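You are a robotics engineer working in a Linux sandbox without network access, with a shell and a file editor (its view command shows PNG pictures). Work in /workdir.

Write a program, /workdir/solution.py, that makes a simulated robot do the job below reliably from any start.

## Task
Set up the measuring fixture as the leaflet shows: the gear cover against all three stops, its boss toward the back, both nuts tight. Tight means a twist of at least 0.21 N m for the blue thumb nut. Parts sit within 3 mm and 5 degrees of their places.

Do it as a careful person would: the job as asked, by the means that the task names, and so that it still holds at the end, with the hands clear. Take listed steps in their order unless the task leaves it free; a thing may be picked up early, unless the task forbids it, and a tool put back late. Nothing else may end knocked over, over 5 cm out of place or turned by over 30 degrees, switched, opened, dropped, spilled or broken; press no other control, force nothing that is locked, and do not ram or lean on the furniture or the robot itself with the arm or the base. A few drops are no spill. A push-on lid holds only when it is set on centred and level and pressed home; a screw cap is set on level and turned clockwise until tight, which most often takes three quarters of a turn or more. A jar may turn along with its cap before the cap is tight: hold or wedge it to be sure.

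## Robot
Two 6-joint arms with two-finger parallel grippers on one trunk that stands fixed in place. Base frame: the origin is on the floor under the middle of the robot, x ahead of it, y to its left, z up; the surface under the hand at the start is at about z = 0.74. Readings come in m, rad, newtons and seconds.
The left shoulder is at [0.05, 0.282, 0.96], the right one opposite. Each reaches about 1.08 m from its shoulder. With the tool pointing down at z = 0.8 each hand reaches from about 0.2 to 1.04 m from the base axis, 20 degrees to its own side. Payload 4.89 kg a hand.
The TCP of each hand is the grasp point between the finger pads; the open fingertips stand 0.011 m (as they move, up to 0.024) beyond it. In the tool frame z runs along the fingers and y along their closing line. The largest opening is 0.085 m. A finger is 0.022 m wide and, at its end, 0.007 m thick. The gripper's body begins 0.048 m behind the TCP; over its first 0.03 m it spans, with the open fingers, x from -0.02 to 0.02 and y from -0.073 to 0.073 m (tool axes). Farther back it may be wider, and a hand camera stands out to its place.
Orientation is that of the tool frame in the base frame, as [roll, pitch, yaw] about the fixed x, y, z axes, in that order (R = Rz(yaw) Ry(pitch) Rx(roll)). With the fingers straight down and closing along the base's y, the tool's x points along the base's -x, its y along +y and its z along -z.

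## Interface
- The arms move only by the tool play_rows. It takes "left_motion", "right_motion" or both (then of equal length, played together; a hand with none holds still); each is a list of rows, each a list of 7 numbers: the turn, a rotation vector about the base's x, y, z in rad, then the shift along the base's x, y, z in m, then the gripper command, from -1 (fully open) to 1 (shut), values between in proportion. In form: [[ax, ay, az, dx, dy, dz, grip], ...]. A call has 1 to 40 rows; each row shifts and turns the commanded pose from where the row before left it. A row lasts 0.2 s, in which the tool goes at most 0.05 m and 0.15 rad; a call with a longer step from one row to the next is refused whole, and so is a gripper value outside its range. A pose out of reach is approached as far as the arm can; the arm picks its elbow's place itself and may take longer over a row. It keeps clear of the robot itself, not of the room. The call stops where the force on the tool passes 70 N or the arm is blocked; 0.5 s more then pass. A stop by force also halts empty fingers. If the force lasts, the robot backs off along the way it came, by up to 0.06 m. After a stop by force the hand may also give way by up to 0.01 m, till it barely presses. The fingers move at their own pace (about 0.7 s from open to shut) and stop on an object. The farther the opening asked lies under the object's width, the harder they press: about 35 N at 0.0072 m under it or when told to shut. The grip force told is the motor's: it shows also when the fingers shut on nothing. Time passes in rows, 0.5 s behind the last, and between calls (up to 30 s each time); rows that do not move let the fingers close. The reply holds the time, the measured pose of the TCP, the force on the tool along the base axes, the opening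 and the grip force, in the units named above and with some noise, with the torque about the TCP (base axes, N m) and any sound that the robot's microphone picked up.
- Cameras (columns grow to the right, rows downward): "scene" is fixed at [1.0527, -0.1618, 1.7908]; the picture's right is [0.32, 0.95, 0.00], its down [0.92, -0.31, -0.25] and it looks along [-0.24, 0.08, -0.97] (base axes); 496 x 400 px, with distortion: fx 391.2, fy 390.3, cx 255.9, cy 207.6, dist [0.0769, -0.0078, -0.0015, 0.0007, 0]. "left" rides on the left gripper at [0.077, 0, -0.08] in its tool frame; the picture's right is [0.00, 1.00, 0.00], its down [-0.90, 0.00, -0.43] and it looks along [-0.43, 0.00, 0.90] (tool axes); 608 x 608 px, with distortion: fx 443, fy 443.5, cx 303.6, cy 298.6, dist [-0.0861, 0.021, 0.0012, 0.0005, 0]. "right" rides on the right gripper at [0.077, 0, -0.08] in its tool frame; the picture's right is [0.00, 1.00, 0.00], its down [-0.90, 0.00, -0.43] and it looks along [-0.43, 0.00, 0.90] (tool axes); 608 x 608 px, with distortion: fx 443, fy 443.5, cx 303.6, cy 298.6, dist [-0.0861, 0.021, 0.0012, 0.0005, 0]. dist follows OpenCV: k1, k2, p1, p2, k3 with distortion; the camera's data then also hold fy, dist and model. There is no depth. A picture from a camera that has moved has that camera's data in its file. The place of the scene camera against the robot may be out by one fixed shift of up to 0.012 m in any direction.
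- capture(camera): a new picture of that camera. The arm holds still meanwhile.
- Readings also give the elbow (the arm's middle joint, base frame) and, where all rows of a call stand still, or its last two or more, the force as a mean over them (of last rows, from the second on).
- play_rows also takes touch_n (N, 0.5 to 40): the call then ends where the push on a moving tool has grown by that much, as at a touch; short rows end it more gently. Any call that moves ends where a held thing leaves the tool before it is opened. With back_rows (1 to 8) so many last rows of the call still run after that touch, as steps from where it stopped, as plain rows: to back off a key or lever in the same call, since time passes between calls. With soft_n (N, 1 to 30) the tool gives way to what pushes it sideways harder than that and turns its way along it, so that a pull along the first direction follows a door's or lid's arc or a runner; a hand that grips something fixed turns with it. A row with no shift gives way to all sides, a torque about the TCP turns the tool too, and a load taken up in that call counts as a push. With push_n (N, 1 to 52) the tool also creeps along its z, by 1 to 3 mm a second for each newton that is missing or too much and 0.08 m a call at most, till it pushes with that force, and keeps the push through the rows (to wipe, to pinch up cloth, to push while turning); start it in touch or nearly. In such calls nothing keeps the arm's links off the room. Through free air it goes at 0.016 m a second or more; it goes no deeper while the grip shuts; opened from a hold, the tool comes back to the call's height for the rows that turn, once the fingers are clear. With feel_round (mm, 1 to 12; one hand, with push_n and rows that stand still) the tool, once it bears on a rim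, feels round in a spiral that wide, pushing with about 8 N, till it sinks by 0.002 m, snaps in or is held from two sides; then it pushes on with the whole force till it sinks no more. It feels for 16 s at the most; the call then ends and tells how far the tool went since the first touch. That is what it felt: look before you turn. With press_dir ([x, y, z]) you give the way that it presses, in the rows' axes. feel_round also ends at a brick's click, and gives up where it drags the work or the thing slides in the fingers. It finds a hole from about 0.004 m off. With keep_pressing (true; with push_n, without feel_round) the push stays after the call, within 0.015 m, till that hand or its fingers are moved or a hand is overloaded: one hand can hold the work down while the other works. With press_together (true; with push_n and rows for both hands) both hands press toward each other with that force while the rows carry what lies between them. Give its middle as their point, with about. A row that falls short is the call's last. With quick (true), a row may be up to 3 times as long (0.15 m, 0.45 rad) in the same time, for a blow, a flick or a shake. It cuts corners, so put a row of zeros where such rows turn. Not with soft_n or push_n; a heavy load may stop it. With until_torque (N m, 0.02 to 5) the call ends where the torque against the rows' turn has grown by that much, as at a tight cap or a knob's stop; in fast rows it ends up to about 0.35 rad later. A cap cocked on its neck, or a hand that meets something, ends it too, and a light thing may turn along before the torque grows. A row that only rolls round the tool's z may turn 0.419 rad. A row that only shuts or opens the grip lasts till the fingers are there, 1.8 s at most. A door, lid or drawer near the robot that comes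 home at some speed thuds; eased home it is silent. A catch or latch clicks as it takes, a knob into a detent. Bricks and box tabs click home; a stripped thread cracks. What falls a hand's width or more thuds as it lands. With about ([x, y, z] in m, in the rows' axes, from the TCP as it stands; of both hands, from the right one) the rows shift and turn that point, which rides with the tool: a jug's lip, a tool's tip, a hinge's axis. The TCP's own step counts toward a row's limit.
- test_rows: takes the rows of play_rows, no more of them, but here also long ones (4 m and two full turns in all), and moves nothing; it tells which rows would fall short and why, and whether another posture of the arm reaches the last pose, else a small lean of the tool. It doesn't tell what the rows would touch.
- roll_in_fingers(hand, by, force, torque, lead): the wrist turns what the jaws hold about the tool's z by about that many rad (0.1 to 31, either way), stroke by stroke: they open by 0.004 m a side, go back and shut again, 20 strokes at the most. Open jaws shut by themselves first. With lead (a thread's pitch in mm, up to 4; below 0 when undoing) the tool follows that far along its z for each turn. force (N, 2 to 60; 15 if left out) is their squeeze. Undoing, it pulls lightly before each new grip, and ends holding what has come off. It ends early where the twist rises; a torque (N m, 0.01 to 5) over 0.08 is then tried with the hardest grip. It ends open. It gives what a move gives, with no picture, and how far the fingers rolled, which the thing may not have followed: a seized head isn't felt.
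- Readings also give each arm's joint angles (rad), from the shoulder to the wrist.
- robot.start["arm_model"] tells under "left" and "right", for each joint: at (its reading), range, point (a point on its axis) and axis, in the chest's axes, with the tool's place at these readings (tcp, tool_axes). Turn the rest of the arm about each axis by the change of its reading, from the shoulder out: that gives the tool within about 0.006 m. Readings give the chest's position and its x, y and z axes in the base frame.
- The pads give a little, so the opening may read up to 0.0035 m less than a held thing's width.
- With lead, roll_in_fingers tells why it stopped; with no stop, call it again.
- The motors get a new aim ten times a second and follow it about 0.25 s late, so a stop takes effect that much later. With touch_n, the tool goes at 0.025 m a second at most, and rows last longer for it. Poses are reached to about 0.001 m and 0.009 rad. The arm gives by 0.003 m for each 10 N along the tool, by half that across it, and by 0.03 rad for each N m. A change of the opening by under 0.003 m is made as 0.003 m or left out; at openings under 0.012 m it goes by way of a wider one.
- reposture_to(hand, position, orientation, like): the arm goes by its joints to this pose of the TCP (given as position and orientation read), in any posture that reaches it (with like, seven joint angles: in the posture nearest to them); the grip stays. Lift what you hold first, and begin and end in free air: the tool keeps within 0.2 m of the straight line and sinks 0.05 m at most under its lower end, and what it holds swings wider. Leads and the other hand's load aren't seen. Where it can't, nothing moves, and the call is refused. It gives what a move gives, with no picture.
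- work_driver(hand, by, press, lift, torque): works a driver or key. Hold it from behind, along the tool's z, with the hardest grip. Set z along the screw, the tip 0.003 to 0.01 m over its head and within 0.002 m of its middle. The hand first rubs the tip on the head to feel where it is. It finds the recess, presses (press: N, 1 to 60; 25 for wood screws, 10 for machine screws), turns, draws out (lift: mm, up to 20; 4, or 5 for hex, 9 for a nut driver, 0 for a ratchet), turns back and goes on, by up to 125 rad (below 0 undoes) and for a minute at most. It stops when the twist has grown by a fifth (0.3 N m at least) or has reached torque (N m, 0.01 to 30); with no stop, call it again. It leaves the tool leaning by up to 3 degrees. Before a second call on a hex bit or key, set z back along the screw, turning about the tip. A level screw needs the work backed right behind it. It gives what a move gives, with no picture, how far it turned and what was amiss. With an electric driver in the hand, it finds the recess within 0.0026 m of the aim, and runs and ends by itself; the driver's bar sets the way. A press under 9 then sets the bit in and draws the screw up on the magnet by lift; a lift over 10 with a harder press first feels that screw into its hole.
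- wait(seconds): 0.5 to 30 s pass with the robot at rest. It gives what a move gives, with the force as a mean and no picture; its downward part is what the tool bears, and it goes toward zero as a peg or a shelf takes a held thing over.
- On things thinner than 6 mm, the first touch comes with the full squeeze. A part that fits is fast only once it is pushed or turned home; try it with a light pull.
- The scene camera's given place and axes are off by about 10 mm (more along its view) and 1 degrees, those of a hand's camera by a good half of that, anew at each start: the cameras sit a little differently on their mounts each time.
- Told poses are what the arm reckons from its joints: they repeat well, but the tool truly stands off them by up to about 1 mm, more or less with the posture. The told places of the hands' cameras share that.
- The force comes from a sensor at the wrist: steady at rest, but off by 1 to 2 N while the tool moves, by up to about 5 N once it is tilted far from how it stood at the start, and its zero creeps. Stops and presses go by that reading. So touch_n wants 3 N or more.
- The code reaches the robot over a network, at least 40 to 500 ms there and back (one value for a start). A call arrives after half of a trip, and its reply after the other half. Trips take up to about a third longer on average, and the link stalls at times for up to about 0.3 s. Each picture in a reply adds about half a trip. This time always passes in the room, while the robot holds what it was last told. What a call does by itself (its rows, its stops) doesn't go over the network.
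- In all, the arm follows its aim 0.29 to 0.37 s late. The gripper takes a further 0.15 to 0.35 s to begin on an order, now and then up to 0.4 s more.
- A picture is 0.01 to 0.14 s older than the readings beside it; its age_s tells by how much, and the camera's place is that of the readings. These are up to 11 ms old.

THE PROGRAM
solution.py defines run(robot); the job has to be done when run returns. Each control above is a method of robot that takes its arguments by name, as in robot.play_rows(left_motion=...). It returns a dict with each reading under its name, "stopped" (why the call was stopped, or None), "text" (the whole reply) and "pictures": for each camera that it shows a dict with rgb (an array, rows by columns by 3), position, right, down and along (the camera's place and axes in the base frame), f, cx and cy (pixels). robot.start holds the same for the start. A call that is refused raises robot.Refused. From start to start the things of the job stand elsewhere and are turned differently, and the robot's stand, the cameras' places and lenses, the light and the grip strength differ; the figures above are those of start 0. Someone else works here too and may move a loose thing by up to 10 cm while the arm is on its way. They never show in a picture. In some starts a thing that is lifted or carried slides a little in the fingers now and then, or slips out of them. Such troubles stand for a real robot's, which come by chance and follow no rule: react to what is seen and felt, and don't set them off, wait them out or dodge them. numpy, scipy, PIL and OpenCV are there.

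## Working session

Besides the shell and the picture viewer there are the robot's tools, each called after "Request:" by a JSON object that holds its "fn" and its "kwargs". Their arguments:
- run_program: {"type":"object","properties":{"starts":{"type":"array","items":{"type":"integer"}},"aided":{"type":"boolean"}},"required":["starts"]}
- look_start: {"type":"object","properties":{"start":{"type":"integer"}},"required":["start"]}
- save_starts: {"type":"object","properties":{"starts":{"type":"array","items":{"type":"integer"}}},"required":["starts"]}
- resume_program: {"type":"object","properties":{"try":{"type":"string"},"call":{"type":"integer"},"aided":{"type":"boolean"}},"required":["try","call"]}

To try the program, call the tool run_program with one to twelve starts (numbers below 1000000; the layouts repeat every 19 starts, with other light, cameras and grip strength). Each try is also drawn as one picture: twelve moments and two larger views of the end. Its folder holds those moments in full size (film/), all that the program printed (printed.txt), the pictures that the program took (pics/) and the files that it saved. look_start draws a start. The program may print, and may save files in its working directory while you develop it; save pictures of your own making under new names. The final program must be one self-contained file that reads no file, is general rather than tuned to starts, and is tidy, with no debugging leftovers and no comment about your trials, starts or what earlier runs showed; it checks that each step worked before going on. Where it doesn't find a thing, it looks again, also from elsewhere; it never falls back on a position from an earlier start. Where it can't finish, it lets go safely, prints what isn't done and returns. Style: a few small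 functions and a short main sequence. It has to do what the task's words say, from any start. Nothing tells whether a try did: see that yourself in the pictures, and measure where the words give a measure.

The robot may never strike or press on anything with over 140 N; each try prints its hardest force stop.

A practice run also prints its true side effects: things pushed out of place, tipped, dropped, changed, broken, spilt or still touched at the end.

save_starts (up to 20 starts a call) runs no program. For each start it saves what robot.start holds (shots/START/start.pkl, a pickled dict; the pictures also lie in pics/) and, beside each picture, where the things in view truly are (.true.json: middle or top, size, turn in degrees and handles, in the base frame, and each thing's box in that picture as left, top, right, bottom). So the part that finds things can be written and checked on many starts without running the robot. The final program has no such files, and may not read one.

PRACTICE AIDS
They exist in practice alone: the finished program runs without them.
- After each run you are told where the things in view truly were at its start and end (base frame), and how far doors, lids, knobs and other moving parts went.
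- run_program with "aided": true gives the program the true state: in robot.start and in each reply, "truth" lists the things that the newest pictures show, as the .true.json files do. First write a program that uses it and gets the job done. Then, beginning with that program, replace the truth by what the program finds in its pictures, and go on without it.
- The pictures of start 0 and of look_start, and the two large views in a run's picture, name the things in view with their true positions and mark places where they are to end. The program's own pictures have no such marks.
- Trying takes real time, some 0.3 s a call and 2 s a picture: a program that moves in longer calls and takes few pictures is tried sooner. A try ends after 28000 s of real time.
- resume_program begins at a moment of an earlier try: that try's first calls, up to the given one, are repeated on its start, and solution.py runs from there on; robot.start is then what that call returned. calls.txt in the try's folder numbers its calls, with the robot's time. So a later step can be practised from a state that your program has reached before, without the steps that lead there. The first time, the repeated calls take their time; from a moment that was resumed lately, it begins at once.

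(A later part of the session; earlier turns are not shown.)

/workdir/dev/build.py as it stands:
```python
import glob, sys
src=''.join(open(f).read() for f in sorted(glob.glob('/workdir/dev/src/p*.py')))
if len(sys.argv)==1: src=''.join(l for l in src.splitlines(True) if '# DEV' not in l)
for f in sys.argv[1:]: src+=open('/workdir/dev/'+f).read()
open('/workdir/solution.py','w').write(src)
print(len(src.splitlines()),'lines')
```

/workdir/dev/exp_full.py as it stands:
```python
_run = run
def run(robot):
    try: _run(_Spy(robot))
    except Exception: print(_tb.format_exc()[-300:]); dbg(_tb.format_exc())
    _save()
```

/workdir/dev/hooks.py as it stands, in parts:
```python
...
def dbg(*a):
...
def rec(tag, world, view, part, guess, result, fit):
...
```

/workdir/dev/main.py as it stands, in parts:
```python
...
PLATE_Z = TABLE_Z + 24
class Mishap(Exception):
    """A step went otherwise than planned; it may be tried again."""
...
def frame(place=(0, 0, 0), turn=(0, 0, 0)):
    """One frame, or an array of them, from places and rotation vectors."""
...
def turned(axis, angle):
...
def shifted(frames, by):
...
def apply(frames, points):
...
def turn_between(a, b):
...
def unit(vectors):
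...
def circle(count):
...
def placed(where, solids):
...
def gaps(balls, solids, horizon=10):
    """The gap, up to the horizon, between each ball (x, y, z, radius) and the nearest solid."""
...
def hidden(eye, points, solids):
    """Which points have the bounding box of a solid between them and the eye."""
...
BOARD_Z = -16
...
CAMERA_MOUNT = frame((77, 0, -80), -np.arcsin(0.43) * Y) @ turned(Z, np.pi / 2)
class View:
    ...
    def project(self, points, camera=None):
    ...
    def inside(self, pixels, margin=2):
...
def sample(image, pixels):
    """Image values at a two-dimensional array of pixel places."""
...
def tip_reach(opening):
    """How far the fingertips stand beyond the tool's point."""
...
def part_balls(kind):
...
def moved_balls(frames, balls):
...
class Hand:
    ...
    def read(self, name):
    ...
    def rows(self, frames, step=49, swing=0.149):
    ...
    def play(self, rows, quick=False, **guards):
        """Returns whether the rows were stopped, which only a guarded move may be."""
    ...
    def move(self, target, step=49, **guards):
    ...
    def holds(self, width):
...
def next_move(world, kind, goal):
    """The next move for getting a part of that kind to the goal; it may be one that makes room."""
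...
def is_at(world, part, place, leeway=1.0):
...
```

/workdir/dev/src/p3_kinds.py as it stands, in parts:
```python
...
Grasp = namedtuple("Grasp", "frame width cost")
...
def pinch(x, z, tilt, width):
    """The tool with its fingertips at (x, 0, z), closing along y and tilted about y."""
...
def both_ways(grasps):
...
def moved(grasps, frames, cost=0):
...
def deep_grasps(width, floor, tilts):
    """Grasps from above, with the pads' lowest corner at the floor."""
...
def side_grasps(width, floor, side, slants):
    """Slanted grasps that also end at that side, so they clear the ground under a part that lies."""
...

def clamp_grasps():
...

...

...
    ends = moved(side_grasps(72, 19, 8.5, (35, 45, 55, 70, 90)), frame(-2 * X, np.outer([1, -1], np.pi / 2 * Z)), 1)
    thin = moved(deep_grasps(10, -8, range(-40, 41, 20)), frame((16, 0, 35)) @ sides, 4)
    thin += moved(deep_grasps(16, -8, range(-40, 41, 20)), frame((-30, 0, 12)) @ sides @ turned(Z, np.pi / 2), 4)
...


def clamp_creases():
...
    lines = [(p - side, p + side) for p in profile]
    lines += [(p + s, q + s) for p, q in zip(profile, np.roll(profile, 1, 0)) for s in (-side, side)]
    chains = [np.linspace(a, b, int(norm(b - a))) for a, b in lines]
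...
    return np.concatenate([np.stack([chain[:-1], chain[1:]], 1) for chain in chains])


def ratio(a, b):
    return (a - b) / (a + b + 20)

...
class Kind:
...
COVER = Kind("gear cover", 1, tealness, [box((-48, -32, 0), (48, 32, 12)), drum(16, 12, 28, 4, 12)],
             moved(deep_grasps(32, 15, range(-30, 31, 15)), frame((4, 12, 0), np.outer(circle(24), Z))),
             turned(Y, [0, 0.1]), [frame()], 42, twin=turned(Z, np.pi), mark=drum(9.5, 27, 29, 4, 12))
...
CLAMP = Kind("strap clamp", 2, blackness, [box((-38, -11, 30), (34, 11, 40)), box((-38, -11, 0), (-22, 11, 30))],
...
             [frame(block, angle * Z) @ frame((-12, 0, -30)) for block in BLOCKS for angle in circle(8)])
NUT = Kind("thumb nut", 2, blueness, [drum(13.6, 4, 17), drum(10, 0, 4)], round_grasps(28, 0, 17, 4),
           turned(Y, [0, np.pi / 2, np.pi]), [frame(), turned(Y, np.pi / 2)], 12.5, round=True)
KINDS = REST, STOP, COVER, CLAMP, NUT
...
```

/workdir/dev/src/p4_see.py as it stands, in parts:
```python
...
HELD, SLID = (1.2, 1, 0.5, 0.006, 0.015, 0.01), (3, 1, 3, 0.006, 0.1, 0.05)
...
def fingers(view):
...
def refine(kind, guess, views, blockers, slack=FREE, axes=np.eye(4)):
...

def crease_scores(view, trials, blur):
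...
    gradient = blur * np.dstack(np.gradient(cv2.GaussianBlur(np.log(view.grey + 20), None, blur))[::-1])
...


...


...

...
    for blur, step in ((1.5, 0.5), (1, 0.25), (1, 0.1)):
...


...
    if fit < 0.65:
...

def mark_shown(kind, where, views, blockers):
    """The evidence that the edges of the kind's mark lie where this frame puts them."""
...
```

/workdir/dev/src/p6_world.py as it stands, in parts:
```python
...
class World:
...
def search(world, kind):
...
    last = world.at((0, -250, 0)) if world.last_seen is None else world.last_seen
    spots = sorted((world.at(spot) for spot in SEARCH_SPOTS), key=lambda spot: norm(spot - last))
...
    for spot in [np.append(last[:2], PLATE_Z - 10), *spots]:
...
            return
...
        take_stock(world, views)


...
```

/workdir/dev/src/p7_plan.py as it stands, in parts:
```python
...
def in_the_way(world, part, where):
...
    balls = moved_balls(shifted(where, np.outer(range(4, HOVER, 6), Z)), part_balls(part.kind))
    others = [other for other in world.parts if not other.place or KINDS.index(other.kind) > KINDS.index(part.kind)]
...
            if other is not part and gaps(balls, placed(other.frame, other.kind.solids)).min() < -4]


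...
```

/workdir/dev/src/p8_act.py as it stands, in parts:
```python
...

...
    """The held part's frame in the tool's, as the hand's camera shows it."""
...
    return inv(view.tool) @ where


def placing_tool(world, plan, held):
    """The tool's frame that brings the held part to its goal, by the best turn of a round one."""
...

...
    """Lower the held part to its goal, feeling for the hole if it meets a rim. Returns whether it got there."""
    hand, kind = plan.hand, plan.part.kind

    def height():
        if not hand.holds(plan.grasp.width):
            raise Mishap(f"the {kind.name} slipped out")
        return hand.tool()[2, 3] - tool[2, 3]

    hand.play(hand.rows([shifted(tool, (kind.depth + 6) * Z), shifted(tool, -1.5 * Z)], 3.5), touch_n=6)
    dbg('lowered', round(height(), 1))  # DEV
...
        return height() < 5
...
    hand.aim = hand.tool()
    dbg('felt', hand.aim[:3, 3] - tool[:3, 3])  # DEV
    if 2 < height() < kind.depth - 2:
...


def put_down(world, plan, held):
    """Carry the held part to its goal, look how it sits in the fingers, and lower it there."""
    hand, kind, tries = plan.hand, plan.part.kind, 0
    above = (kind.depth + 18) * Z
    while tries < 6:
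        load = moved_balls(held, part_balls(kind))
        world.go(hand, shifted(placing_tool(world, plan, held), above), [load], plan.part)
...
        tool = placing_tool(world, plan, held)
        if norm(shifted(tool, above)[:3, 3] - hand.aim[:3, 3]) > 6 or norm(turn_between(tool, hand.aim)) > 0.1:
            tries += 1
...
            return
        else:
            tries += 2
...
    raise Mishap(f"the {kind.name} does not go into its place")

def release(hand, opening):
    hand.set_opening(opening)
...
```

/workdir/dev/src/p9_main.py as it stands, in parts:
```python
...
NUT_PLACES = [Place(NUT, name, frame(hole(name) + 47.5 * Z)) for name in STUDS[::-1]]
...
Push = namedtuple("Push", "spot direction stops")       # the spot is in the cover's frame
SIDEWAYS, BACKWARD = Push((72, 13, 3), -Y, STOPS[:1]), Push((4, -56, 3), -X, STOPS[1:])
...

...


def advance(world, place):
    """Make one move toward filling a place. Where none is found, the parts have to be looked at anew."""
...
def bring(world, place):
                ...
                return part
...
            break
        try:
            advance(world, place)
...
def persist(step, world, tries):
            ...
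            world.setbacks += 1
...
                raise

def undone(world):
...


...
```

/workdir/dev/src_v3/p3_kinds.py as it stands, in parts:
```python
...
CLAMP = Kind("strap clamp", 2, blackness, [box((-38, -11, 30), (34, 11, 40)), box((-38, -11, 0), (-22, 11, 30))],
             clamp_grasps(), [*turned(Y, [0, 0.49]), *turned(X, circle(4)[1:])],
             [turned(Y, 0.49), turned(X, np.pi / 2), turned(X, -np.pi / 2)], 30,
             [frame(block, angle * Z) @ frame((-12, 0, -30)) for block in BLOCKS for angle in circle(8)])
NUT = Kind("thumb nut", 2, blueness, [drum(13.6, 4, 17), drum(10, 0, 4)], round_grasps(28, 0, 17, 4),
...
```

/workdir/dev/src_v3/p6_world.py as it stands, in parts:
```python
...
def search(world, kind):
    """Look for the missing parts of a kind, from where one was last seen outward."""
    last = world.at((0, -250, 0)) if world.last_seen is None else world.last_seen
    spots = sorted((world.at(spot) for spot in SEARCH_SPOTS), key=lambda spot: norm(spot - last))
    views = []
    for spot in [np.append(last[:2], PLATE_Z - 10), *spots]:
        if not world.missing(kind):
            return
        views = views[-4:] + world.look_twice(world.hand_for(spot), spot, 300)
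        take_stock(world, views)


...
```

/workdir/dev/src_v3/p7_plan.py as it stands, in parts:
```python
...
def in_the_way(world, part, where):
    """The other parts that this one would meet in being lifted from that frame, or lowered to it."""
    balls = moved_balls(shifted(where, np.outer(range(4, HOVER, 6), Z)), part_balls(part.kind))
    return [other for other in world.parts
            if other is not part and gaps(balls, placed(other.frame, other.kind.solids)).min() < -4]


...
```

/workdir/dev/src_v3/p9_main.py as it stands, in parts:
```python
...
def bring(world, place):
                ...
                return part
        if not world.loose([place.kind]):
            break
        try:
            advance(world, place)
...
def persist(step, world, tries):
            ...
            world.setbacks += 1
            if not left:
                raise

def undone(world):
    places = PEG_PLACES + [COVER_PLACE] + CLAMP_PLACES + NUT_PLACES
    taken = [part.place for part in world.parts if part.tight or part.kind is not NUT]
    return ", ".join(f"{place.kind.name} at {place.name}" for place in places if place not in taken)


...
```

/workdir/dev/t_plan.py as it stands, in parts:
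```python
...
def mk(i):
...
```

```bash
cd /workdir && grep -v "^#" runs/014_start29/trace.txt | cut -c1-200 | sed -n 1,400p | grep -n -i "clamp\|MISHAP\|RESTART\|felt\|lowered" | head -80; cat dev/t_sum.py; cat dev/t_clamp2.py
```

```text
8:found strap clamp [  82.86 -303.43   -8.68] [ 0.08 -0.48  0.88] 0.89 4 -1.4
9:found strap clamp [ 141.16 -214.     -9.11] [-0.24 -0.39  0.89] 0.84 4 -1.7
15:lowered 0.4
20:lowered 0.1
25:lowered -0.5
30:lowered 0.3
35:lowered 1.2
40:lowered -0.1
51:lowered -0.6
62:PLAN strap clamp right 4.4 22 36 [-0.05  0.32 -0.95] [ 15.09 -59.98   0.  ]
63:check strap clamp 0.98 1 [-0.87 -1.37 -0.19] [ 0.21  0.26 -0.3 ]
64:held strap clamp 0.34 [-0.14 -0.38  0.01] [ 0.01 -0.01 -0.08]
65:lowered 1.7
66:check strap clamp 0.73 1 [ 0.3   0.66 -0.  ] [-0.01  0.01  0.2 ]
67:PLAN strap clamp right 7.4 22 36 [ 0.43  0.72 -0.54] [14.91 60.02  0.  ]
68:check strap clamp 0.78 1 [-0.58  0.73 -0.03] [0.04 0.03 0.42]
69:held strap clamp 0.95 [-5.36 -0.27 -2.57] [-0.    0.29 -0.42]
70:lowered 28.0
71:felt [ 0.73 -3.18 10.98]
72:held strap clamp 0.38 [ 3.28 -0.03  5.88] [  0.01 -14.39   0.11]
73:held strap clamp 0.76 [ 2.75 -0.05 -3.93] [  0.01 -14.41  -0.02]
74:MISHAP the strap clamp can't be put down as it is held
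75:found strap clamp [ 131.54 -230.77  -21.3 ] [ 0. -0.  1.] 0.65 2 -25.3
76:found strap clamp [ 132.02 -228.13   -8.5 ] [-0.23 -0.41  0.88] 0.77 4 -0.8
77:PLAN strap clamp right 10.0 22 36 [ 0.42  0.74 -0.53] [14.91 60.02  0.  ]
78:check strap clamp 0.8 1 [ 0.24  0.3  -0.03] [ 0.05  0.08 -0.11]
79:held strap clamp 0.96 [-4.4  -0.38  1.05] [-0.01 -4.09 -0.  ]
80:lowered 28.4
81:felt [ 0.91 -2.71  8.  ]
82:held strap clamp 0.52 [ 3.54 -0.03  1.69] [ -0.01 -14.75  -0.08]
83:held strap clamp 0.79 [ 1.73  0.11 -2.14] [  0.   -13.    -0.47]
84:MISHAP the strap clamp can't be put down as it is held
85:found strap clamp [ 120.68 -247.99  -22.16] [ 0.  0. -1.] 0.85 2 -26.2
86:found strap clamp [ 121.2  -245.72   -7.61] [-0.24 -0.44  0.87] 0.85 4 -1.0
87:PLAN strap clamp right 11.4 22 36 [ 0.42  0.75 -0.5 ] [14.91 60.02  0.  ]
88:check strap clamp 0.8 1 [ 0.51  0.42 -0.09] [-0.01  0.04  0.36]
89:held strap clamp 0.86 [-1.03 -0.72  0.1 ] [-0.03 -0.22 -0.02]
90:lowered 29.0
91:felt [-0.01 -1.75 14.51]
92:held strap clamp 0.55 [1.25 0.26 3.13] [  0.   -17.95  -0.18]
93:held strap clamp 0.89 [ 1.35  0.09 -1.06] [  0.   -14.02  -0.36]
94:MISHAP the strap clamp can't be put down as it is held
95:found strap clamp [ 113.02 -262.18  -20.77] [ 0. -0.  1.] 0.67 2 -24.8
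96:found strap clamp [ 112.69 -260.15   -8.87] [-0.25 -0.42  0.88] 0.82 4 -1.6
97:PLAN strap clamp right 13.3 22 30 [ 0.43  0.74 -0.52] [14.91 60.02  0.  ]
98:check strap clamp 0.85 1 [ 0.45  0.45 -0.07] [ 0.08  0.12 -0.06]
99:held strap clamp 0.89 [-1.82 -0.16  0.07] [ 0.02 -0.14 -0.12]
100:lowered 29.1
101:felt [ 0.03 -2.24 12.62]
102:held strap clamp 0.43 [ 1.45 -0.29  6.47] [ 0.   -1.36 -0.29]
103:lowered 5.2
104:felt [-3.31 10.86 -0.17]
105:check strap clamp 0.01 1 [-1.07  0.01 -0.  ] [ 0.   -0.03 -0.55]
106:MISHAP a strap clamp is not where it was
107:found strap clamp [ 10.36 161.37   3.94] [ 0. -0. -1.] 0.96 2 -0.1
111:lowered 0.7
113:MISHAP no strap clamp can be taken up
114:found strap clamp [ 10.53 161.26   2.82] [ 0. -0. -1.] 0.91 2 -1.2
115:MISHAP no strap clamp can be taken up
116:found strap clamp [ 10.54 161.26   2.72] [ 0. -0. -1.] 0.92 2 -1.3
117:MISHAP no strap clamp can be taken up
118:found strap clamp [ 10.53 161.49   3.07] [ 0.  0. -1.] 0.94 2 -0.9
119:MISHAP no strap clamp can be taken up
120:found strap clamp [ 10.34 161.43   3.61] [ 0. -0. -1.] 0.92 2 -0.4
121:MISHAP no strap clamp can be taken up
122:found strap clamp [ 10.58 161.24   2.52] [ 0. -0. -1.] 0.93 2 -1.5
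123:MISHAP no strap clamp can be taken up
124:found strap clamp [ 10.42 161.56   3.62] [ 0. -0. -1.] 0.99 2 -0.4
125:MISHAP no strap clamp can be taken up
126:found strap clamp [ 10.31 161.35   3.87] [ 0. -0. -1.] 0.93 2 -0.1
127:MISHAP no strap clamp can be taken up
128:found strap clamp [ 10.41 161.54   3.63] [ 0. -0. -1.] 0.96 2 -0.4
129:MISHAP no strap clamp can be taken up
130:RESTART no strap clamp could be brought to B6
131:check strap clamp 0.98 2 [0.19 0.19 0.1 ] [ 0.56 -0.37  0.08]
137:found strap clamp [ 10.42 161.55   3.64] [ 0. -0. -1.] 0.86 2 -0.4
138:MISHAP no strap clamp can be taken up
139:found strap clamp [ 10.46 161.49   3.46] [ 0. -0. -1.] 0.92 2 -0.6
140:MISHAP no strap clamp can be taken up
141:found strap clamp [ 10.49 161.51   3.55] [ 0. -0. -1.] 0.93 2 -0.5
import sys,glob,re,pickle,numpy as np
from lib import PLATES
for d in sorted(glob.glob(f'/workdir/runs/{sys.argv[1]}_start*'),key=lambda d:int(d.split('start')[1])):
    k=int(d.split('start')[1]); L=open(d+'/trace.txt').read().splitlines()
    g=[l[5:] for l in L if l.startswith('gaps')]; 
    tw=[]
    for l in L:
        if l.startswith('twists'):
            v=[float(x) for x in re.findall(r'-?\d+\.\d*',l)]; tw.append(f'{max(v[2:]):.2f}/{len(v)-2}/g{v[1]:.0f}')
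    ev=[re.sub(r'stopped in row.*held thing.*','slip',l)[:60] for l in L if l.startswith(('MISHAP','RESTART','Traceback','NO PLAN'))]
    odd=[re.search(r"^(#\d+).*\{('.*)",l).groups() for l in L if l.startswith('#') and re.search(r"\{'(?!touch_n|push_n|until_t|quick|the \w+ tool went)",l)]
    last=[]
    try:
        for n,name,kw,rep in pickle.load(open(d+'/log.pkl','rb')):
            if name=='capture' and rep.get('truth'): last=rep['truth']
    except Exception as e: ev.append('nolog')
    print(k,'gaps',g[-1] if g else '', 'push',sum(l.startswith('pushed') for l in L),'felt',sum(l.startswith('felt') for l in L),'tw',tw,'tilt',[t['tilt'] for t in last if t['name'].startswith('tall')] or '')
    for e in ev+odd: print('     ',e)
from lib import *
rows=[]
for pat in sys.argv[1:]:
  for d in sorted(glob.glob(f'/workdir/runs/{pat}_start*'),key=lambda d:int(d.split('start')[1])):
    if not os.path.exists(d+'/rec.pkl'): continue
    R={r['n']:r for r in pickle.load(open(d+'/rec.pkl','rb')) if r['tag']=='held'}
    L=open(d+'/trace.txt').read().splitlines(); cur=None; last=None
    for l in L:
        m=re.match(r'#(\d+) capture',l)
        if m: last=int(m[1])
        if l.startswith('PLAN'):
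            cur=None
            v=[float(x) for x in re.findall(r'-?\d+\.\d*',l)]
            if 'strap' in l and abs(v[-3]-15)<1 and abs(abs(v[-2])-60)<1: cur=dict(run=d[14:].replace('_start','/'),y=v[-2],ev=[]); rows.append(cur)
        elif cur is not None:
            if l.startswith('held') and last in R:
                r=R[last]; T=r['camera']@inv(CAMERA_MOUNT@r['mount']); G=inv(r['guess'])@T; e=inv(r['guess'])@r['result']
                if 'g' not in cur:
                    tip=apply(G,np.array([[0,0,tip_reach(22)]]))[0]
                    cur['g']=(round(np.degrees(np.arctan2(G[0,2],-G[2,2]))),'N' if G[0,0]>0 else 'H',round(tip[0]),round(tip[2]))
                cur['key']=(os.path.basename(d),last)
                h=apply(e,np.array([[0,0,30.]]))[0]
                cur['ev'].append(f"h{r['fit']:.2f}({h[0]:.1f},{h[1]:.1f},{h[2]-30:.1f},{np.degrees(rv(e)[1]):.0f})")
            elif l.startswith('lowered'): cur['ev'].append('L'+l[8:]); cur.setdefault('first',(cur['key'],float(l[8:])))
            elif l.startswith('felt'):
                v=[float(x) for x in re.findall(r'-?\d+\.\d*',l)]; s=-np.sign(cur['y']); cur.setdefault('F',(s*v[1],-s*v[0])); cur['ev'].append(f'F({s*v[1]:.1f},{-s*v[0]:.1f},{v[2]:.0f})')
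            elif l.startswith('MISHAP'): cur['ev'].append('X')

N=pickle.load(open('newfit.pkl','rb')); ok=[]
for c in rows:
    if 'first' in c and c['first'][0] in N:
        diff,si,x=N[c['first'][0]]
        if c['first'][1]>5: print(c['run'],c['g'],f"sight {si:.0f} L{c['first'][1]:.0f} felt",-np.array(c.get('F',(0,0))),'new',diff[:2])
        else: ok.append((si,*diff[:2]))
ok=np.array(ok)
for a,b in ((0,30),(30,50),(50,65),(65,180)):
    m=(ok[:,0]>=a)&(ok[:,0]<b); print('went in, sight',a,b,ok[m,1].round(1))
```

```bash
cd /workdir/dev && rm -rf src_v3 && cp -r src src_v3 && python3 - <<'EOF'
import re
def sub(path, old, new, count=1):
    s=open(path).read(); assert s.count(old)>=1, (path, old[:60]); assert count!=1 or s.count(old)==1, (path,'multi',old[:60]); open(path,'w').write(s.replace(old,new))

# --- grasps and creases
s=open('src/p3_kinds.py').read()
a=s.index('def clamp_grasps'); b=s.index('def ratio')
s=s[:a]+'''def clamp_grasps():
    """Across its width or, for one on its side, by its length or thickness; best with its hole in the camera's sight."""
    def across(x, z, tilts, cost):
        return [Grasp(pinch(x + 9 * np.sin(t), z - 9 * np.cos(t), t, 22), 22, cost) for t in np.radians(tilts)]

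    def slant(grasp):
        return 1 - unit((grasp.frame @ CAMERA_MOUNT)[:3, 3] - 35 * Z)[2] ** 2

    above, below, sides = range(-90, 91, 15), range(60, 301, 15), turned(X, [np.pi / 2, -np.pi / 2])
    wide = across(-12, 35, above, 0) + across(-25, 33, above, 2.5) + across(14, 39, above, 4.5)
    wide += across(-23, 24, below, 3.5)
    ends = moved(side_grasps(72, 19, 8.5, (35, 45, 55, 70, 90)), frame(-2 * X, np.outer([1, -1], np.pi / 2 * Z)), 1)
    thin = moved(deep_grasps(10, -8, range(-40, 41, 20)), frame((16, 0, 35)) @ sides, 4)
    thin += moved(deep_grasps(16, -8, range(-40, 41, 20)), frame((-30, 0, 12)) @ sides @ turned(Z, np.pi / 2), 4)
    return [grasp._replace(cost=grasp.cost + 4 * slant(grasp)) for grasp in both_ways(wide + ends + thin)]


def clamp_creases():
    """The clamp's edges and the rims of its hole, as short strokes."""
    profile = np.array([(-38, 0, 0), (-22.5, 0, 0), (-22.5, 0, 30), (33.5, 0, 30), (33.5, 0, 39.5), (-38, 0, 39.5)])
    profile, side = profile + (0.25, 0, 0.25), 10.75 * Y
    lines = [(p - side, p + side) for p in profile]
    lines += [(p + s, q + s) for p, q in zip(profile, np.roll(profile, 1, 0)) for s in (-side, side)]
    chains = [np.linspace(a, b, int(norm(b - a))) for a, b in lines]
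    chains += [np.array([(5.1 * np.cos(a), 5.1 * np.sin(a), z) for a in circle(32)]) for z in (30, 40)]
    return np.concatenate([np.stack([chain[:-1], chain[1:]], 1) for chain in chains])


'''+s[b:]
open('src/p3_kinds.py','w').write(s)
sub('src/p3_kinds.py','''             clamp_grasps(), [*turned(Y, [0, 0.49]), *turned(X, circle(4)[1:])],
             [turned(Y, 0.49), turned(X, np.pi / 2), turned(X, -np.pi / 2)], 30,
''','''             clamp_grasps(), [frame(), *CLAMP_LYING], CLAMP_LYING, 30,
''')
sub('src/p3_kinds.py','''CLAMP = Kind("strap''','''CLAMP_LYING, CREASES = [*turned(Y, [0.49, -np.pi / 2]), *turned(X, circle(4)[1:])], clamp_creases()
CLAMP = Kind("strap''')

# --- seeing the held part
sub('src/p4_see.py','''def mark_shown(''','''def crease_scores(view, trials, blur):
    """How well the clamp's creases lie on edges of the picture, for each of these closely spaced frames."""
    where, points = trials[len(trials) // 2], CREASES.mean(1)
    eye = apply(inv(where), view.eye[None])[0]
    at_far_rim = points + (eye - points) * 10 / abs(eye[2] - 30)
    through_hole = norm([points[:, :2], at_far_rim[:, :2]], axis=2).max(0) < 5.2
    shown = ((through_hole | ~hidden(eye, points, CLAMP.body)) & view.inside(view.project(apply(where, points)))
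             & ~hidden(view.eye, apply(where, points), fingers(view)))
    if not shown.any():
        return np.zeros(len(trials))
    strokes = view.project(apply(where, CREASES[shown]))
    normals = unit(strokes[:, 1] - strokes[:, 0]) @ [[0, -1], [1, 0]]
    crowding = np.exp(-norm(strokes[:, :1] - strokes[:, 0], axis=2) ** 2 / 12).sum(1)
    gradient = blur * np.dstack(np.gradient(cv2.GaussianBlur(np.log(view.grey + 20), None, blur))[::-1])
    slopes = (sample(gradient, view.project(apply(trials, points[shown]))) * normals).sum(2)
    return (np.sqrt(np.abs(slopes).clip(0, 0.15)) - 0.14) @ (1 / crowding)


def slid(view, held, shift, turn):
    """The frames of a held part that has shifted and turned between the pads."""
    return view.tool @ frame(15 * Z + shift, np.multiply.outer(turn, Y)) @ frame(-15 * Z) @ held


def fit_held_clamp(view, held):
    """The frame of the clamp in the fingers. It goes by its creases, since glare hides its colour."""
    def best(slides, blur):
        slides = np.stack(np.meshgrid(*slides), -1).reshape(-1, 4)
        scores = crease_scores(view, slid(view, held, slides[:, :3], slides[:, 3] / 40), blur)
        scores -= 1.2 * np.log1p(norm(slides, axis=1))
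        return scores.max(), slides[scores.argmax()]

    _, slide = max((best((range(-8, 9), 0, range(-5, 12), turn), 2) for turn in range(-20, 21)), key=lambda p: p[0])
    for blur, step in ((1.5, 0.5), (1, 0.25), (1, 0.1)):
        _, slide = best(slide[:, None] + step * np.arange(-3, 4), blur)
    return slid(view, held, slide[:3], slide[3] / 40)


def fit_held(view, kind, held, blockers):
    """The frame of a part in the fingers, by its coloured outline: as it was held, or slid."""
    where, fit = refine(kind, view.tool @ held, [view], blockers, HELD, view.tool)
    if fit < 0.65:
        guesses = [slid(view, held, z * Z, turn) for z in (0, -5, 5, 10) for turn in (0, -0.25, 0.25)]
        other, better = max((refine(kind, g, [view], blockers, SLID, view.tool) for g in guesses), key=lambda p: p[1])
        where, fit = (other, better) if better > fit + 0.15 else (where, fit)
    return where if fit > 0.35 else view.tool @ held


def mark_shown(''')

s=open('src/p8_act.py').read()
a=s.index('def see_held'); b=s.index('def placing_tool')
s=s[:a]+'''def see_held(world, plan, held):
    """The held part's frame in the tool's, as the hand's camera shows it."""
    view, kind = world.look(plan.hand), plan.part.kind
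    where = fit_held_clamp(view, held) if kind is CLAMP else fit_held(view, kind, held, world.solids(plan.part))
    rec('held', world, view, plan.part, view.tool @ held, where, 1)  # DEV
    dbg('held', kind.name, (inv(view.tool) @ where @ inv(held) @ frame(15 * Z))[:3, 3] - 15 * Z, np.degrees(turn_between(held, inv(view.tool) @ where)))  # DEV
    return inv(view.tool) @ where


'''+s[b:]
a=s.index('def lower('); b=s.index('def release(')
s=s[:a]+'''def lower(world, plan, tool, held):
    """Lower the held part to its goal, feeling for the hole if it meets a rim. Returns whether it got there."""
    hand, kind = plan.hand, plan.part.kind

    def height():
        if not hand.holds(plan.grasp.width):
            raise Mishap(f"the {kind.name} slipped out")
        return hand.tool()[2, 3] - tool[2, 3]

    hand.play(hand.rows([shifted(tool, (kind.depth + 6) * Z), shifted(tool, -1.5 * Z)], 3.5), touch_n=6)
    dbg('lowered', round(height(), 1))  # DEV
    if not 5 < height() < kind.depth + 3 or kind is COVER or plan.goal[2, 2] < 0.99:
        return height() < 5
    hand.play(hand.rows([hand.aim] * 3), push_n=8, feel_round=4, press_dir=[0, 0, -1])
    hand.aim = hand.tool()
    dbg('felt', hand.aim[:3, 3] - tool[:3, 3])  # DEV
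    if 2 < height() < kind.depth - 2:
        hand.move(shifted(hand.aim, -(height() + 1) * Z), 3.5, touch_n=8)
    held = see_held(world, plan, held)
    off = inv(plan.goal) @ hand.aim @ held
    dbg('after feeling', round(height(), 1), off[:3, 3], off[:3, 2])  # DEV
    return height() < 5 and norm(off[:2, 3]) < 3 and off[2, 3] < 7 and off[2, 2] > 0.985


def put_down(world, plan, held):
    """Carry the held part to its goal, look how it sits in the fingers, and lower it there."""
    hand, kind, tries = plan.hand, plan.part.kind, 0
    above = (kind.depth + 18) * Z
    while tries < 6:
        load = moved_balls(held, part_balls(kind))
        world.go(hand, shifted(placing_tool(world, plan, held), above), [load], plan.part)
        held = see_held(world, plan, held)
        tool = placing_tool(world, plan, held)
        if norm(shifted(tool, above)[:3, 3] - hand.aim[:3, 3]) > 6 or norm(turn_between(tool, hand.aim)) > 0.1:
            tries += 1
        elif lower(world, plan, tool, held):
            return
        else:
            tries += 2
            hand.move(shifted(hand.aim, Z * (tool[2, 3] + above[2] - hand.aim[2, 3])), 15)
    raise Mishap(f"the {kind.name} does not go into its place")


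'''+s[b:]
open('src/p8_act.py','w').write(s)

# --- recovery
sub('src/p6_world.py','''    """Look for the missing parts of a kind, from where one was last seen outward."""
    last = world.at((0, -250, 0)) if world.last_seen is None else world.last_seen
    spots = sorted((world.at(spot) for spot in SEARCH_SPOTS), key=lambda spot: norm(spot - last))
    views = []
    for spot in [np.append(last[:2], PLATE_Z - 10), *spots]:
        if not world.missing(kind):
            return
        views = views[-4:] + world.look_twice(world.hand_for(spot), spot, 300)
        take_stock(world, views)
''','''    """Look for missing parts where one was last seen; for those of this kind, from there outward."""
    last = world.at((0, -250, 0)) if world.last_seen is None else world.last_seen
    spots = sorted((world.at(spot) for spot in SEARCH_SPOTS), key=lambda spot: norm(spot - last))
    views, wanted = [], KINDS
    for spot in [np.append(last[:2], PLATE_Z - 10), *spots]:
        if not any(map(world.missing, wanted)):
            return
        views, wanted = views[-4:] + world.look_twice(world.hand_for(spot), spot, 300), [kind]
        take_stock(world, views)
''')
sub('src/p7_plan.py','''    """The other parts that this one would meet in being lifted from that frame, or lowered to it."""
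    balls = moved_balls(shifted(where, np.outer(range(4, HOVER, 6), Z)), part_balls(part.kind))
    return [other for other in world.parts
            if other is not part and gaps(balls, placed(other.frame, other.kind.solids)).min() < -4]
''','''    """The parts, loose or placed after this one, that it would meet in being lifted from that frame or lowered to it."""
    balls = moved_balls(shifted(where, np.outer(range(4, HOVER, 6), Z)), part_balls(part.kind))
    others = [other for other in world.parts if not other.place or other.kind.stage > part.kind.stage]
    return [other for other in others
            if other is not part and gaps(balls, placed(other.frame, other.kind.solids)).min() < -4]
'''.replace('other.kind.stage > part.kind.stage','KINDS.index(other.kind) > KINDS.index(part.kind)'))
sub('src/p9_main.py','''Push = namedtuple(''','''PLACES = PEG_PLACES + [COVER_PLACE] + CLAMP_PLACES + NUT_PLACES
PATIENCE = 12       # setbacks in a row
Push = namedtuple(''')
sub('src/p9_main.py','''def advance(world, place):''','''def empty_places(world):
    return [place for place in PLACES if all(part.place is not place for part in world.parts)]


def advance(world, place):''')
sub('src/p9_main.py','''        if not world.loose([place.kind]):
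            break
''','''        if not world.loose([place.kind]) or empty_places(world)[0] is not place or world.setbacks > PATIENCE:
            break
''')
sub('src/p9_main.py','''            if not left:
''','''            if not left or world.setbacks > PATIENCE:
''')
sub('src/p9_main.py','''    places = PEG_PLACES + [COVER_PLACE] + CLAMP_PLACES + NUT_PLACES
    taken = [part.place for part in world.parts if part.tight or part.kind is not NUT]
    return ", ".join(f"{place.kind.name} at {place.name}" for place in places if place not in taken)
''','''    slack = [part.place for part in world.parts if part.kind is NUT and part.place and not part.tight]
    return ", ".join(f"{place.kind.name} at {place.name}" for place in empty_places(world) + slack)
''')
EOF
cat > t_cr2.py <<'EOF'
from t_hv import *
N=pickle.load(open('newfit.pkl','rb')); t=time.time(); E=[]
for d in D:
    v=d['view']; new=fit_held_clamp(v,inv(v.tool)@d['guess'])
    e=inv(d['result'])@new; diff=apply(e,np.array([[0,0,30.]]))[0]-30*Z
    E.append(norm(diff-N[d['run'],d['n']][0]))
print(len(D),(time.time()-t)/len(D),np.percentile(E,[50,90,100]))
EOF
python3 t_cr2.py; nproc; timeout 560 python3 t_plan.py
```

```text
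135 0.42651418756555626 [0. 0. 0.]
2
0 2s  . . . . . . . . . . . | l54/0 | r54/0
1 21s  . . . . stop:r6(37>25) stop:r26(30>30) stop:l9(45>45) . stra:r22(28>28) stra:r6(2>30) stra:r21(28>28) . . . | l24/16 | l54/0
2 9s  . . . . stop:r8(45>45) stop:r8(45>45) . stra:r6(2>30) stra:r20(14>17) . . . | r54/0 | r54/0
3 9s  . . rest:r12(55>35) . . . . stra:r7(0>0) stra:r38(40>50) stra:r7(45>45) . . | l53/0 | l54/0
4 9s  . . . . . . . . stra:r22(9>17) . . . | r54/0 | l54/0
5 14s  . . rest:r29(41>30) rest:r9(55>35) . stop:r9(45>45) stop:r27(15>15) stop:l9(45>45) . . stra:r22(9>17) . . . | r54/0 | r53/0
6 2s  . . . . . . . stra:r7(9>45) stra:r6(14>15) . . | l54/0 | r54/0
7 16s  . . . . stop:r26(25>25) stop:l9(45>45) stop:r27(30>30) stop:r9(45>45) . . stra:r22(9>17) . . . | l54/0 | r54/0
8 2s  . . . . . . . . . . . | r54/0 | l54/0
11 2s  . . . . . . . . stra:l7(42>15) . . | r54/0 | l54/0
12 33s  . . . . . . . stra:r42(50>47) stra:r6(2>30) stra:r64(40>40) stra:r39(45>45) stra:r19(30>2) . . . | l24/16 | l54/0
15 17s  . . . . . . . . stra:r46(20>20) stra:r25(45>45) stra:r7(15>15) . . | l54/0 | r54/0
16 4s  . . . . . stop:r26(25>25) stop:r9(45>45) . stra:r6(13>15) . . . | l54/0 | r54/0
17 21s  . . . . stop:r8(45>45) stop:r27(25>25) stop:l9(35>55) . stra:r15(24>45) stra:r30(27>17) . . . | l22/24 | l53/0
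```

```bash
cd /workdir/dev && cat > t_plan2.py <<'EOF'
from t_plan import *
def desc(g):
    G=g.frame; tip=apply(G,np.array([[0,0,tip_reach(g.width)]]))[0]
    return f"w{g.width} t{np.degrees(np.arctan2(G[0,2],-G[2,2])):.0f}{'N' if G[0,0]>0 else 'H'}({tip[0]:.0f},{tip[2]:.0f})c{g.cost:.1f}"
if __name__=='__main__':
  for i in map(int,sys.argv[1:]) if len(sys.argv)>1 else sorted(W):
    w=mk(i); out=''
    for p in PLACES[:7]: fill(w,p)
    for place in CLAMP_PLACES:
        for _ in range(5):
            p=next_move(w,place.kind,w.plate@place.frame)
            if not p or not np.isfinite(p.cost): out+=' NO'; break
            g=(inv(w.plate)@p.goal)
            out+=f" [{p.hand.side[0]}{p.cost:.0f} {desc(p.grasp)} {tilt(p.part.frame@p.hold)}>{tilt(p.goal@p.grasp.frame)} to({g[0,3]:.0f},{g[1,3]:.0f},{g[2,2]:.1f})]"
            p.part.frame=p.goal
            if is_at(w,p.part,place): p.part.place=place; break
    print(i,out,flush=True)
EOF
timeout 280 python3 t_plan2.py 1 2 3 4 12 15 17; echo V3; mv src src_new; cp -r src_v3 src; timeout 280 python3 t_plan2.py 1 2 3 4 12 15 17; rm -rf src; mv src_new src
```

```text
1  [r22 w22 t0N(-12,26)c1.3 28>28 to(-120,-92,0.9)] [r6 w22 t30N(-8,27)c0.0 2>30 to(15,-60,1.0)] [r21 w22 t0N(-12,26)c1.3 28>28 to(-120,18,0.9)] [l5 w22 t30N(-8,27)c0.0 2>30 to(15,60,1.0)]
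2  [r6 w22 t30N(-8,27)c0.0 2>30 to(15,-60,1.0)] [r20 w22 t45N(-6,29)c0.2 14>17 to(-112,80,0.9)] [l5 w22 t30N(-8,27)c0.0 2>30 to(15,60,1.0)]
3  [r7 w22 t0H(-12,26)c1.9 0>0 to(15,-60,1.0)] [r38 w10 t-90H(12,35)c8.4 40>50 to(134,-334,0.0)] [r7 w22 t-45H(-18,29)c0.0 45>45 to(15,60,1.0)]
4  [r6 w22 t30N(-8,27)c0.0 30>30 to(15,-60,1.0)] [r22 w22 t45H(-6,29)c4.0 9>17 to(-120,-18,0.9)] [l5 w22 t30N(-8,27)c0.0 2>30 to(15,60,1.0)]
12  [r42 w22 t75N(-16,31)c4.5 50>47 to(-120,-108,0.9)] [r6 w22 t30N(-8,27)c0.0 2>30 to(15,-60,1.0)] [r64 w10 t90H(20,35)c8.4 40>40 to(136,-307,0.0)] [r39 w72 t0N(-2,27)c3.0 45>45 to(67,-256,1.0)] [r19 w22 t30N(-8,27)c0.0 30>2 to(-112,-100,0.9)] [l5 w22 t30N(-8,27)c0.0 2>30 to(15,60,1.0)]
15  [r5 w22 t30N(-8,27)c0.0 1>30 to(15,-60,1.0)] [r46 w16 t-180N(-30,14)c5.2 20>20 to(122,-300,0.0)] [r25 w72 t0N(-2,27)c3.0 45>45 to(63,-248,1.0)] [r7 w22 t-15H(-14,26)c0.9 15>15 to(15,60,1.0)]
17  [r15 w22 t45N(-6,29)c0.2 24>45 to(15,-60,1.0)] [r30 w22 t45N(-6,29)c0.2 27>17 to(-115,-65,0.9)] [l5 w22 t30N(-8,27)c0.0 2>30 to(15,60,1.0)]
V3
1  [r21 w22 t-10N(-27,24)c0.0 38>38 to(-115,-95,0.9)] [r6 w22 t30N(-20,25)c0.0 2>30 to(15,-60,1.0)] [r20 w22 t-10N(-27,24)c0.0 38>38 to(-120,-92,0.9)] [l4 w22 t10H(-23,24)c0.0 18>10 to(15,60,1.0)]
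2  [r6 w22 t30N(-3,36)c2.8 2>30 to(15,-60,1.0)] [r19 w22 t50H(-18,27)c0.0 19>22 to(5,235,0.9)] [l5 w22 t20H(-22,25)c0.0 8>20 to(15,60,1.0)]
3  [r4 w22 t0H(-25,24)c0.0 0>0 to(15,-60,1.0)] [r45 w16 t180H(-30,14)c4.2 20>20 to(136,-333,0.0)] [r25 w72 t0H(-2,27)c3.0 45>45 to(67,-140,1.0)] [l4 w22 t10H(-23,24)c0.0 10>10 to(15,60,1.0)]
4  [r4 w22 t0H(-25,24)c0.0 0>0 to(15,-60,1.0)] [r18 w22 t40H(-19,26)c0.0 4>12 to(-95,185,0.9)] [l4 w22 t10H(-23,24)c0.0 18>10 to(15,60,1.0)]
12  [r24 w22 t70N(-17,30)c0.0 47>70 to(15,-60,1.0)] [r60 w10 t90H(20,35)c4.4 40>40 to(136,-307,0.0)] [r39 w72 t0N(-2,27)c3.0 45>45 to(67,-256,1.0)] [r18 w22 t20H(-22,25)c0.0 20>8 to(-125,-105,0.9)] [l4 w22 t10H(-23,24)c0.0 18>10 to(15,60,1.0)]
15  [r4 w22 t10H(-23,24)c0.0 19>10 to(15,-60,1.0)] [r44 w16 t-180N(-30,14)c4.2 20>20 to(122,-300,0.0)] [r24 w72 t0H(-2,27)c3.0 45>45 to(83,-256,1.0)] [r4 w22 t-10N(-27,24)c0.0 10>10 to(15,60,1.0)]
17  [r14 w22 t60N(-17,28)c0.0 26>60 to(15,-60,1.0)] [r30 w22 t50H(-18,27)c0.0 31>22 to(-120,-68,0.9)] [l5 w22 t10N(-23,24)c0.0 18>10 to(15,60,1.0)]
```

```bash
cd /workdir/dev && cat > t_mc.py <<'EOF'
from t_plan2 import *
import multiprocessing as mp
def job(seed):
    r=np.random.default_rng(seed); i=r.choice(sorted(W)); w=mk(i)
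    # put everything up to the first clamp in place
    for place in PLACES[:8]:
        p=next(p for p in w.parts if p.kind is place.kind and not p.place); p.frame=w.plate@place.frame; p.place=place
    c=next(p for p in w.parts if p.kind is CLAMP and not p.place)
    k=seed%5; posture=CLAMP_LYING[k]@frame(-CLAMP.middle); low=apply(posture,np.vstack(CLAMP.pieces))[:,2].min()
    for _ in range(1000):
        xy=r.uniform((-130,-200),(130,220)); F=w.plate@frame((*xy,BOARD_Z-low),r.uniform(0,6.28)*Z)@posture
        if gaps(moved_balls(F,part_balls(CLAMP)),w.solids(c)[2:]).min()>0: break
    c.frame=F; t=time.time(); out=fill(w,CLAMP_PLACES[1])
    return k,i,xy.round(),round(time.time()-t),out
if __name__=='__main__':
    with mp.Pool(2) as P:
        for k,i,xy,t,out in sorted(P.map(job,range(int(sys.argv[1]),int(sys.argv[2])),1),key=lambda x:x[0]): print(['nose','end','side','upside','side2'][k],i,xy,f'{t}s',out.replace('stra:',''))
EOF
OMP_NUM_THREADS=1 timeout 570 python3 t_mc.py 0 50
```

```text
nose 15 [  82. -199.] 0s  r7(28>0)
nose 11 [-116.  -39.] 0s  .
nose 12 [-76. 148.] 0s  .
nose 17 [ 73. 154.] 0s  l8(13>15)
nose 16 [126.  92.] 0s  .
nose 7 [-130. -109.] 0s  .
nose 1 [-105.  205.] 0s  .
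nose 1 [-11. 193.] 0s  .
nose 7 [ -85. -141.] 0s  .
nose 16 [  8. 205.] 0s  .
end 6 [ 117. -139.] 8s  r22(45>45)
end 6 [127.  66.] 8s  l23(58>30)
end 1 [-92. 190.] 13s  l43(0>0) l23(71>15)
end 7 [  32. -191.] 8s  r23(30>30) r7(45>45)
end 4 [ 34. 212.] 9s  l24(0>0) r7(45>45)
end 16 [ 13. 156.] 8s  l23(15>15) r7(45>45)
end 7 [-112.   83.] 9s  r23(15>15) r7(45>45)
end 5 [-26. 175.] 9s  l23(0>0) r7(45>45)
end 11 [ 91. -53.] 8s  l27(15>15) r7(45>45)
end 7 [-110.  -86.] 8s  r21(45>45)
side 15 [-116.  -85.] 9s  r38(41>50) r7(45>45)
side 17 [103. 126.] 21s  l62(20>20) r41(35>55) r19(30>2) .
side 8 [-100.  176.] 9s  l34(40>50) r8(45>45)
side 12 [129. 150.] 21s  l62(40>40) r42(45>45) r19(30>2) .
side 12 [-11. 215.] 22s  l60(20>20) r42(45>45) r19(30>2) .
side 0 [112. 132.] 17s  l46(20>20) r26(35>55) .
side 16 [ 45. 149.] 9s  l30(55>35) l7(30>30)
side 2 [-113. -123.] 16s  r47(20>20) r26(35>55) .
side 1 [-16. 161.] 13s  r60(40>50) r27(60>58) .
side 1 [121. -65.] 18s  r85(40>40) r54(40>50) r27(60>58) .
upside 15 [-68. 137.] 8s  l42(32>60) r7(45>45)
upside 12 [127. -66.] 7s  [NO strap clamp]
upside 16 [ 92. 141.] 8s  l29(60>30) r7(45>45)
upside 16 [122.  37.] 8s  r30(45>45) r7(45>45)
upside 0 [  37. -146.] 17s  r47(50>40) r26(35>55) .
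upside 11 [-117.  -62.] 9s  r30(45>45) r7(45>45)
upside 16 [ 18. 181.] 8s  l29(60>30) r7(45>45)
upside 3 [ -82. -109.] 16s  r60(49>40) r27(35>55) .
upside 7 [118. 175.] 8s  l30(45>45) r7(45>45)
upside 1 [ -51. -191.] 18s  r81(51>40) r54(40>50) r27(60>58) .
side2 12 [  3. 210.] 21s  l60(35>35) r42(45>45) r19(30>2) .
side2 5 [ 109. -189.] 9s  r26(45>45) r7(15>15)
side2 2 [110. -55.] 16s  r52(40>50) r11(46>45)
side2 8 [111. -85.] 19s  r48(20>20) r25(45>45) .
side2 5 [-108.  112.] 17s  l47(20>20) r26(35>55) r7(15>15)
side2 17 [118. 196.] 21s  l60(20>20) r41(35>55) r19(30>2) .
side2 0 [ 97. -98.] 8s  r34(20>70) r7(45>45)
side2 17 [-70. 195.] 21s  l59(20>20) r41(35>55) r19(30>2) .
side2 11 [-88. 160.] 9s  l33(40>50) l7(45>45)
side2 0 [  41. -194.] 7s  r33(20>70) r7(45>45)
```

```bash
cd /workdir && python3 dev/build.py hooks.py exp_full.py && python3 -c "import solution" && rm -f trace.txt
```

```text
1607 lines
```

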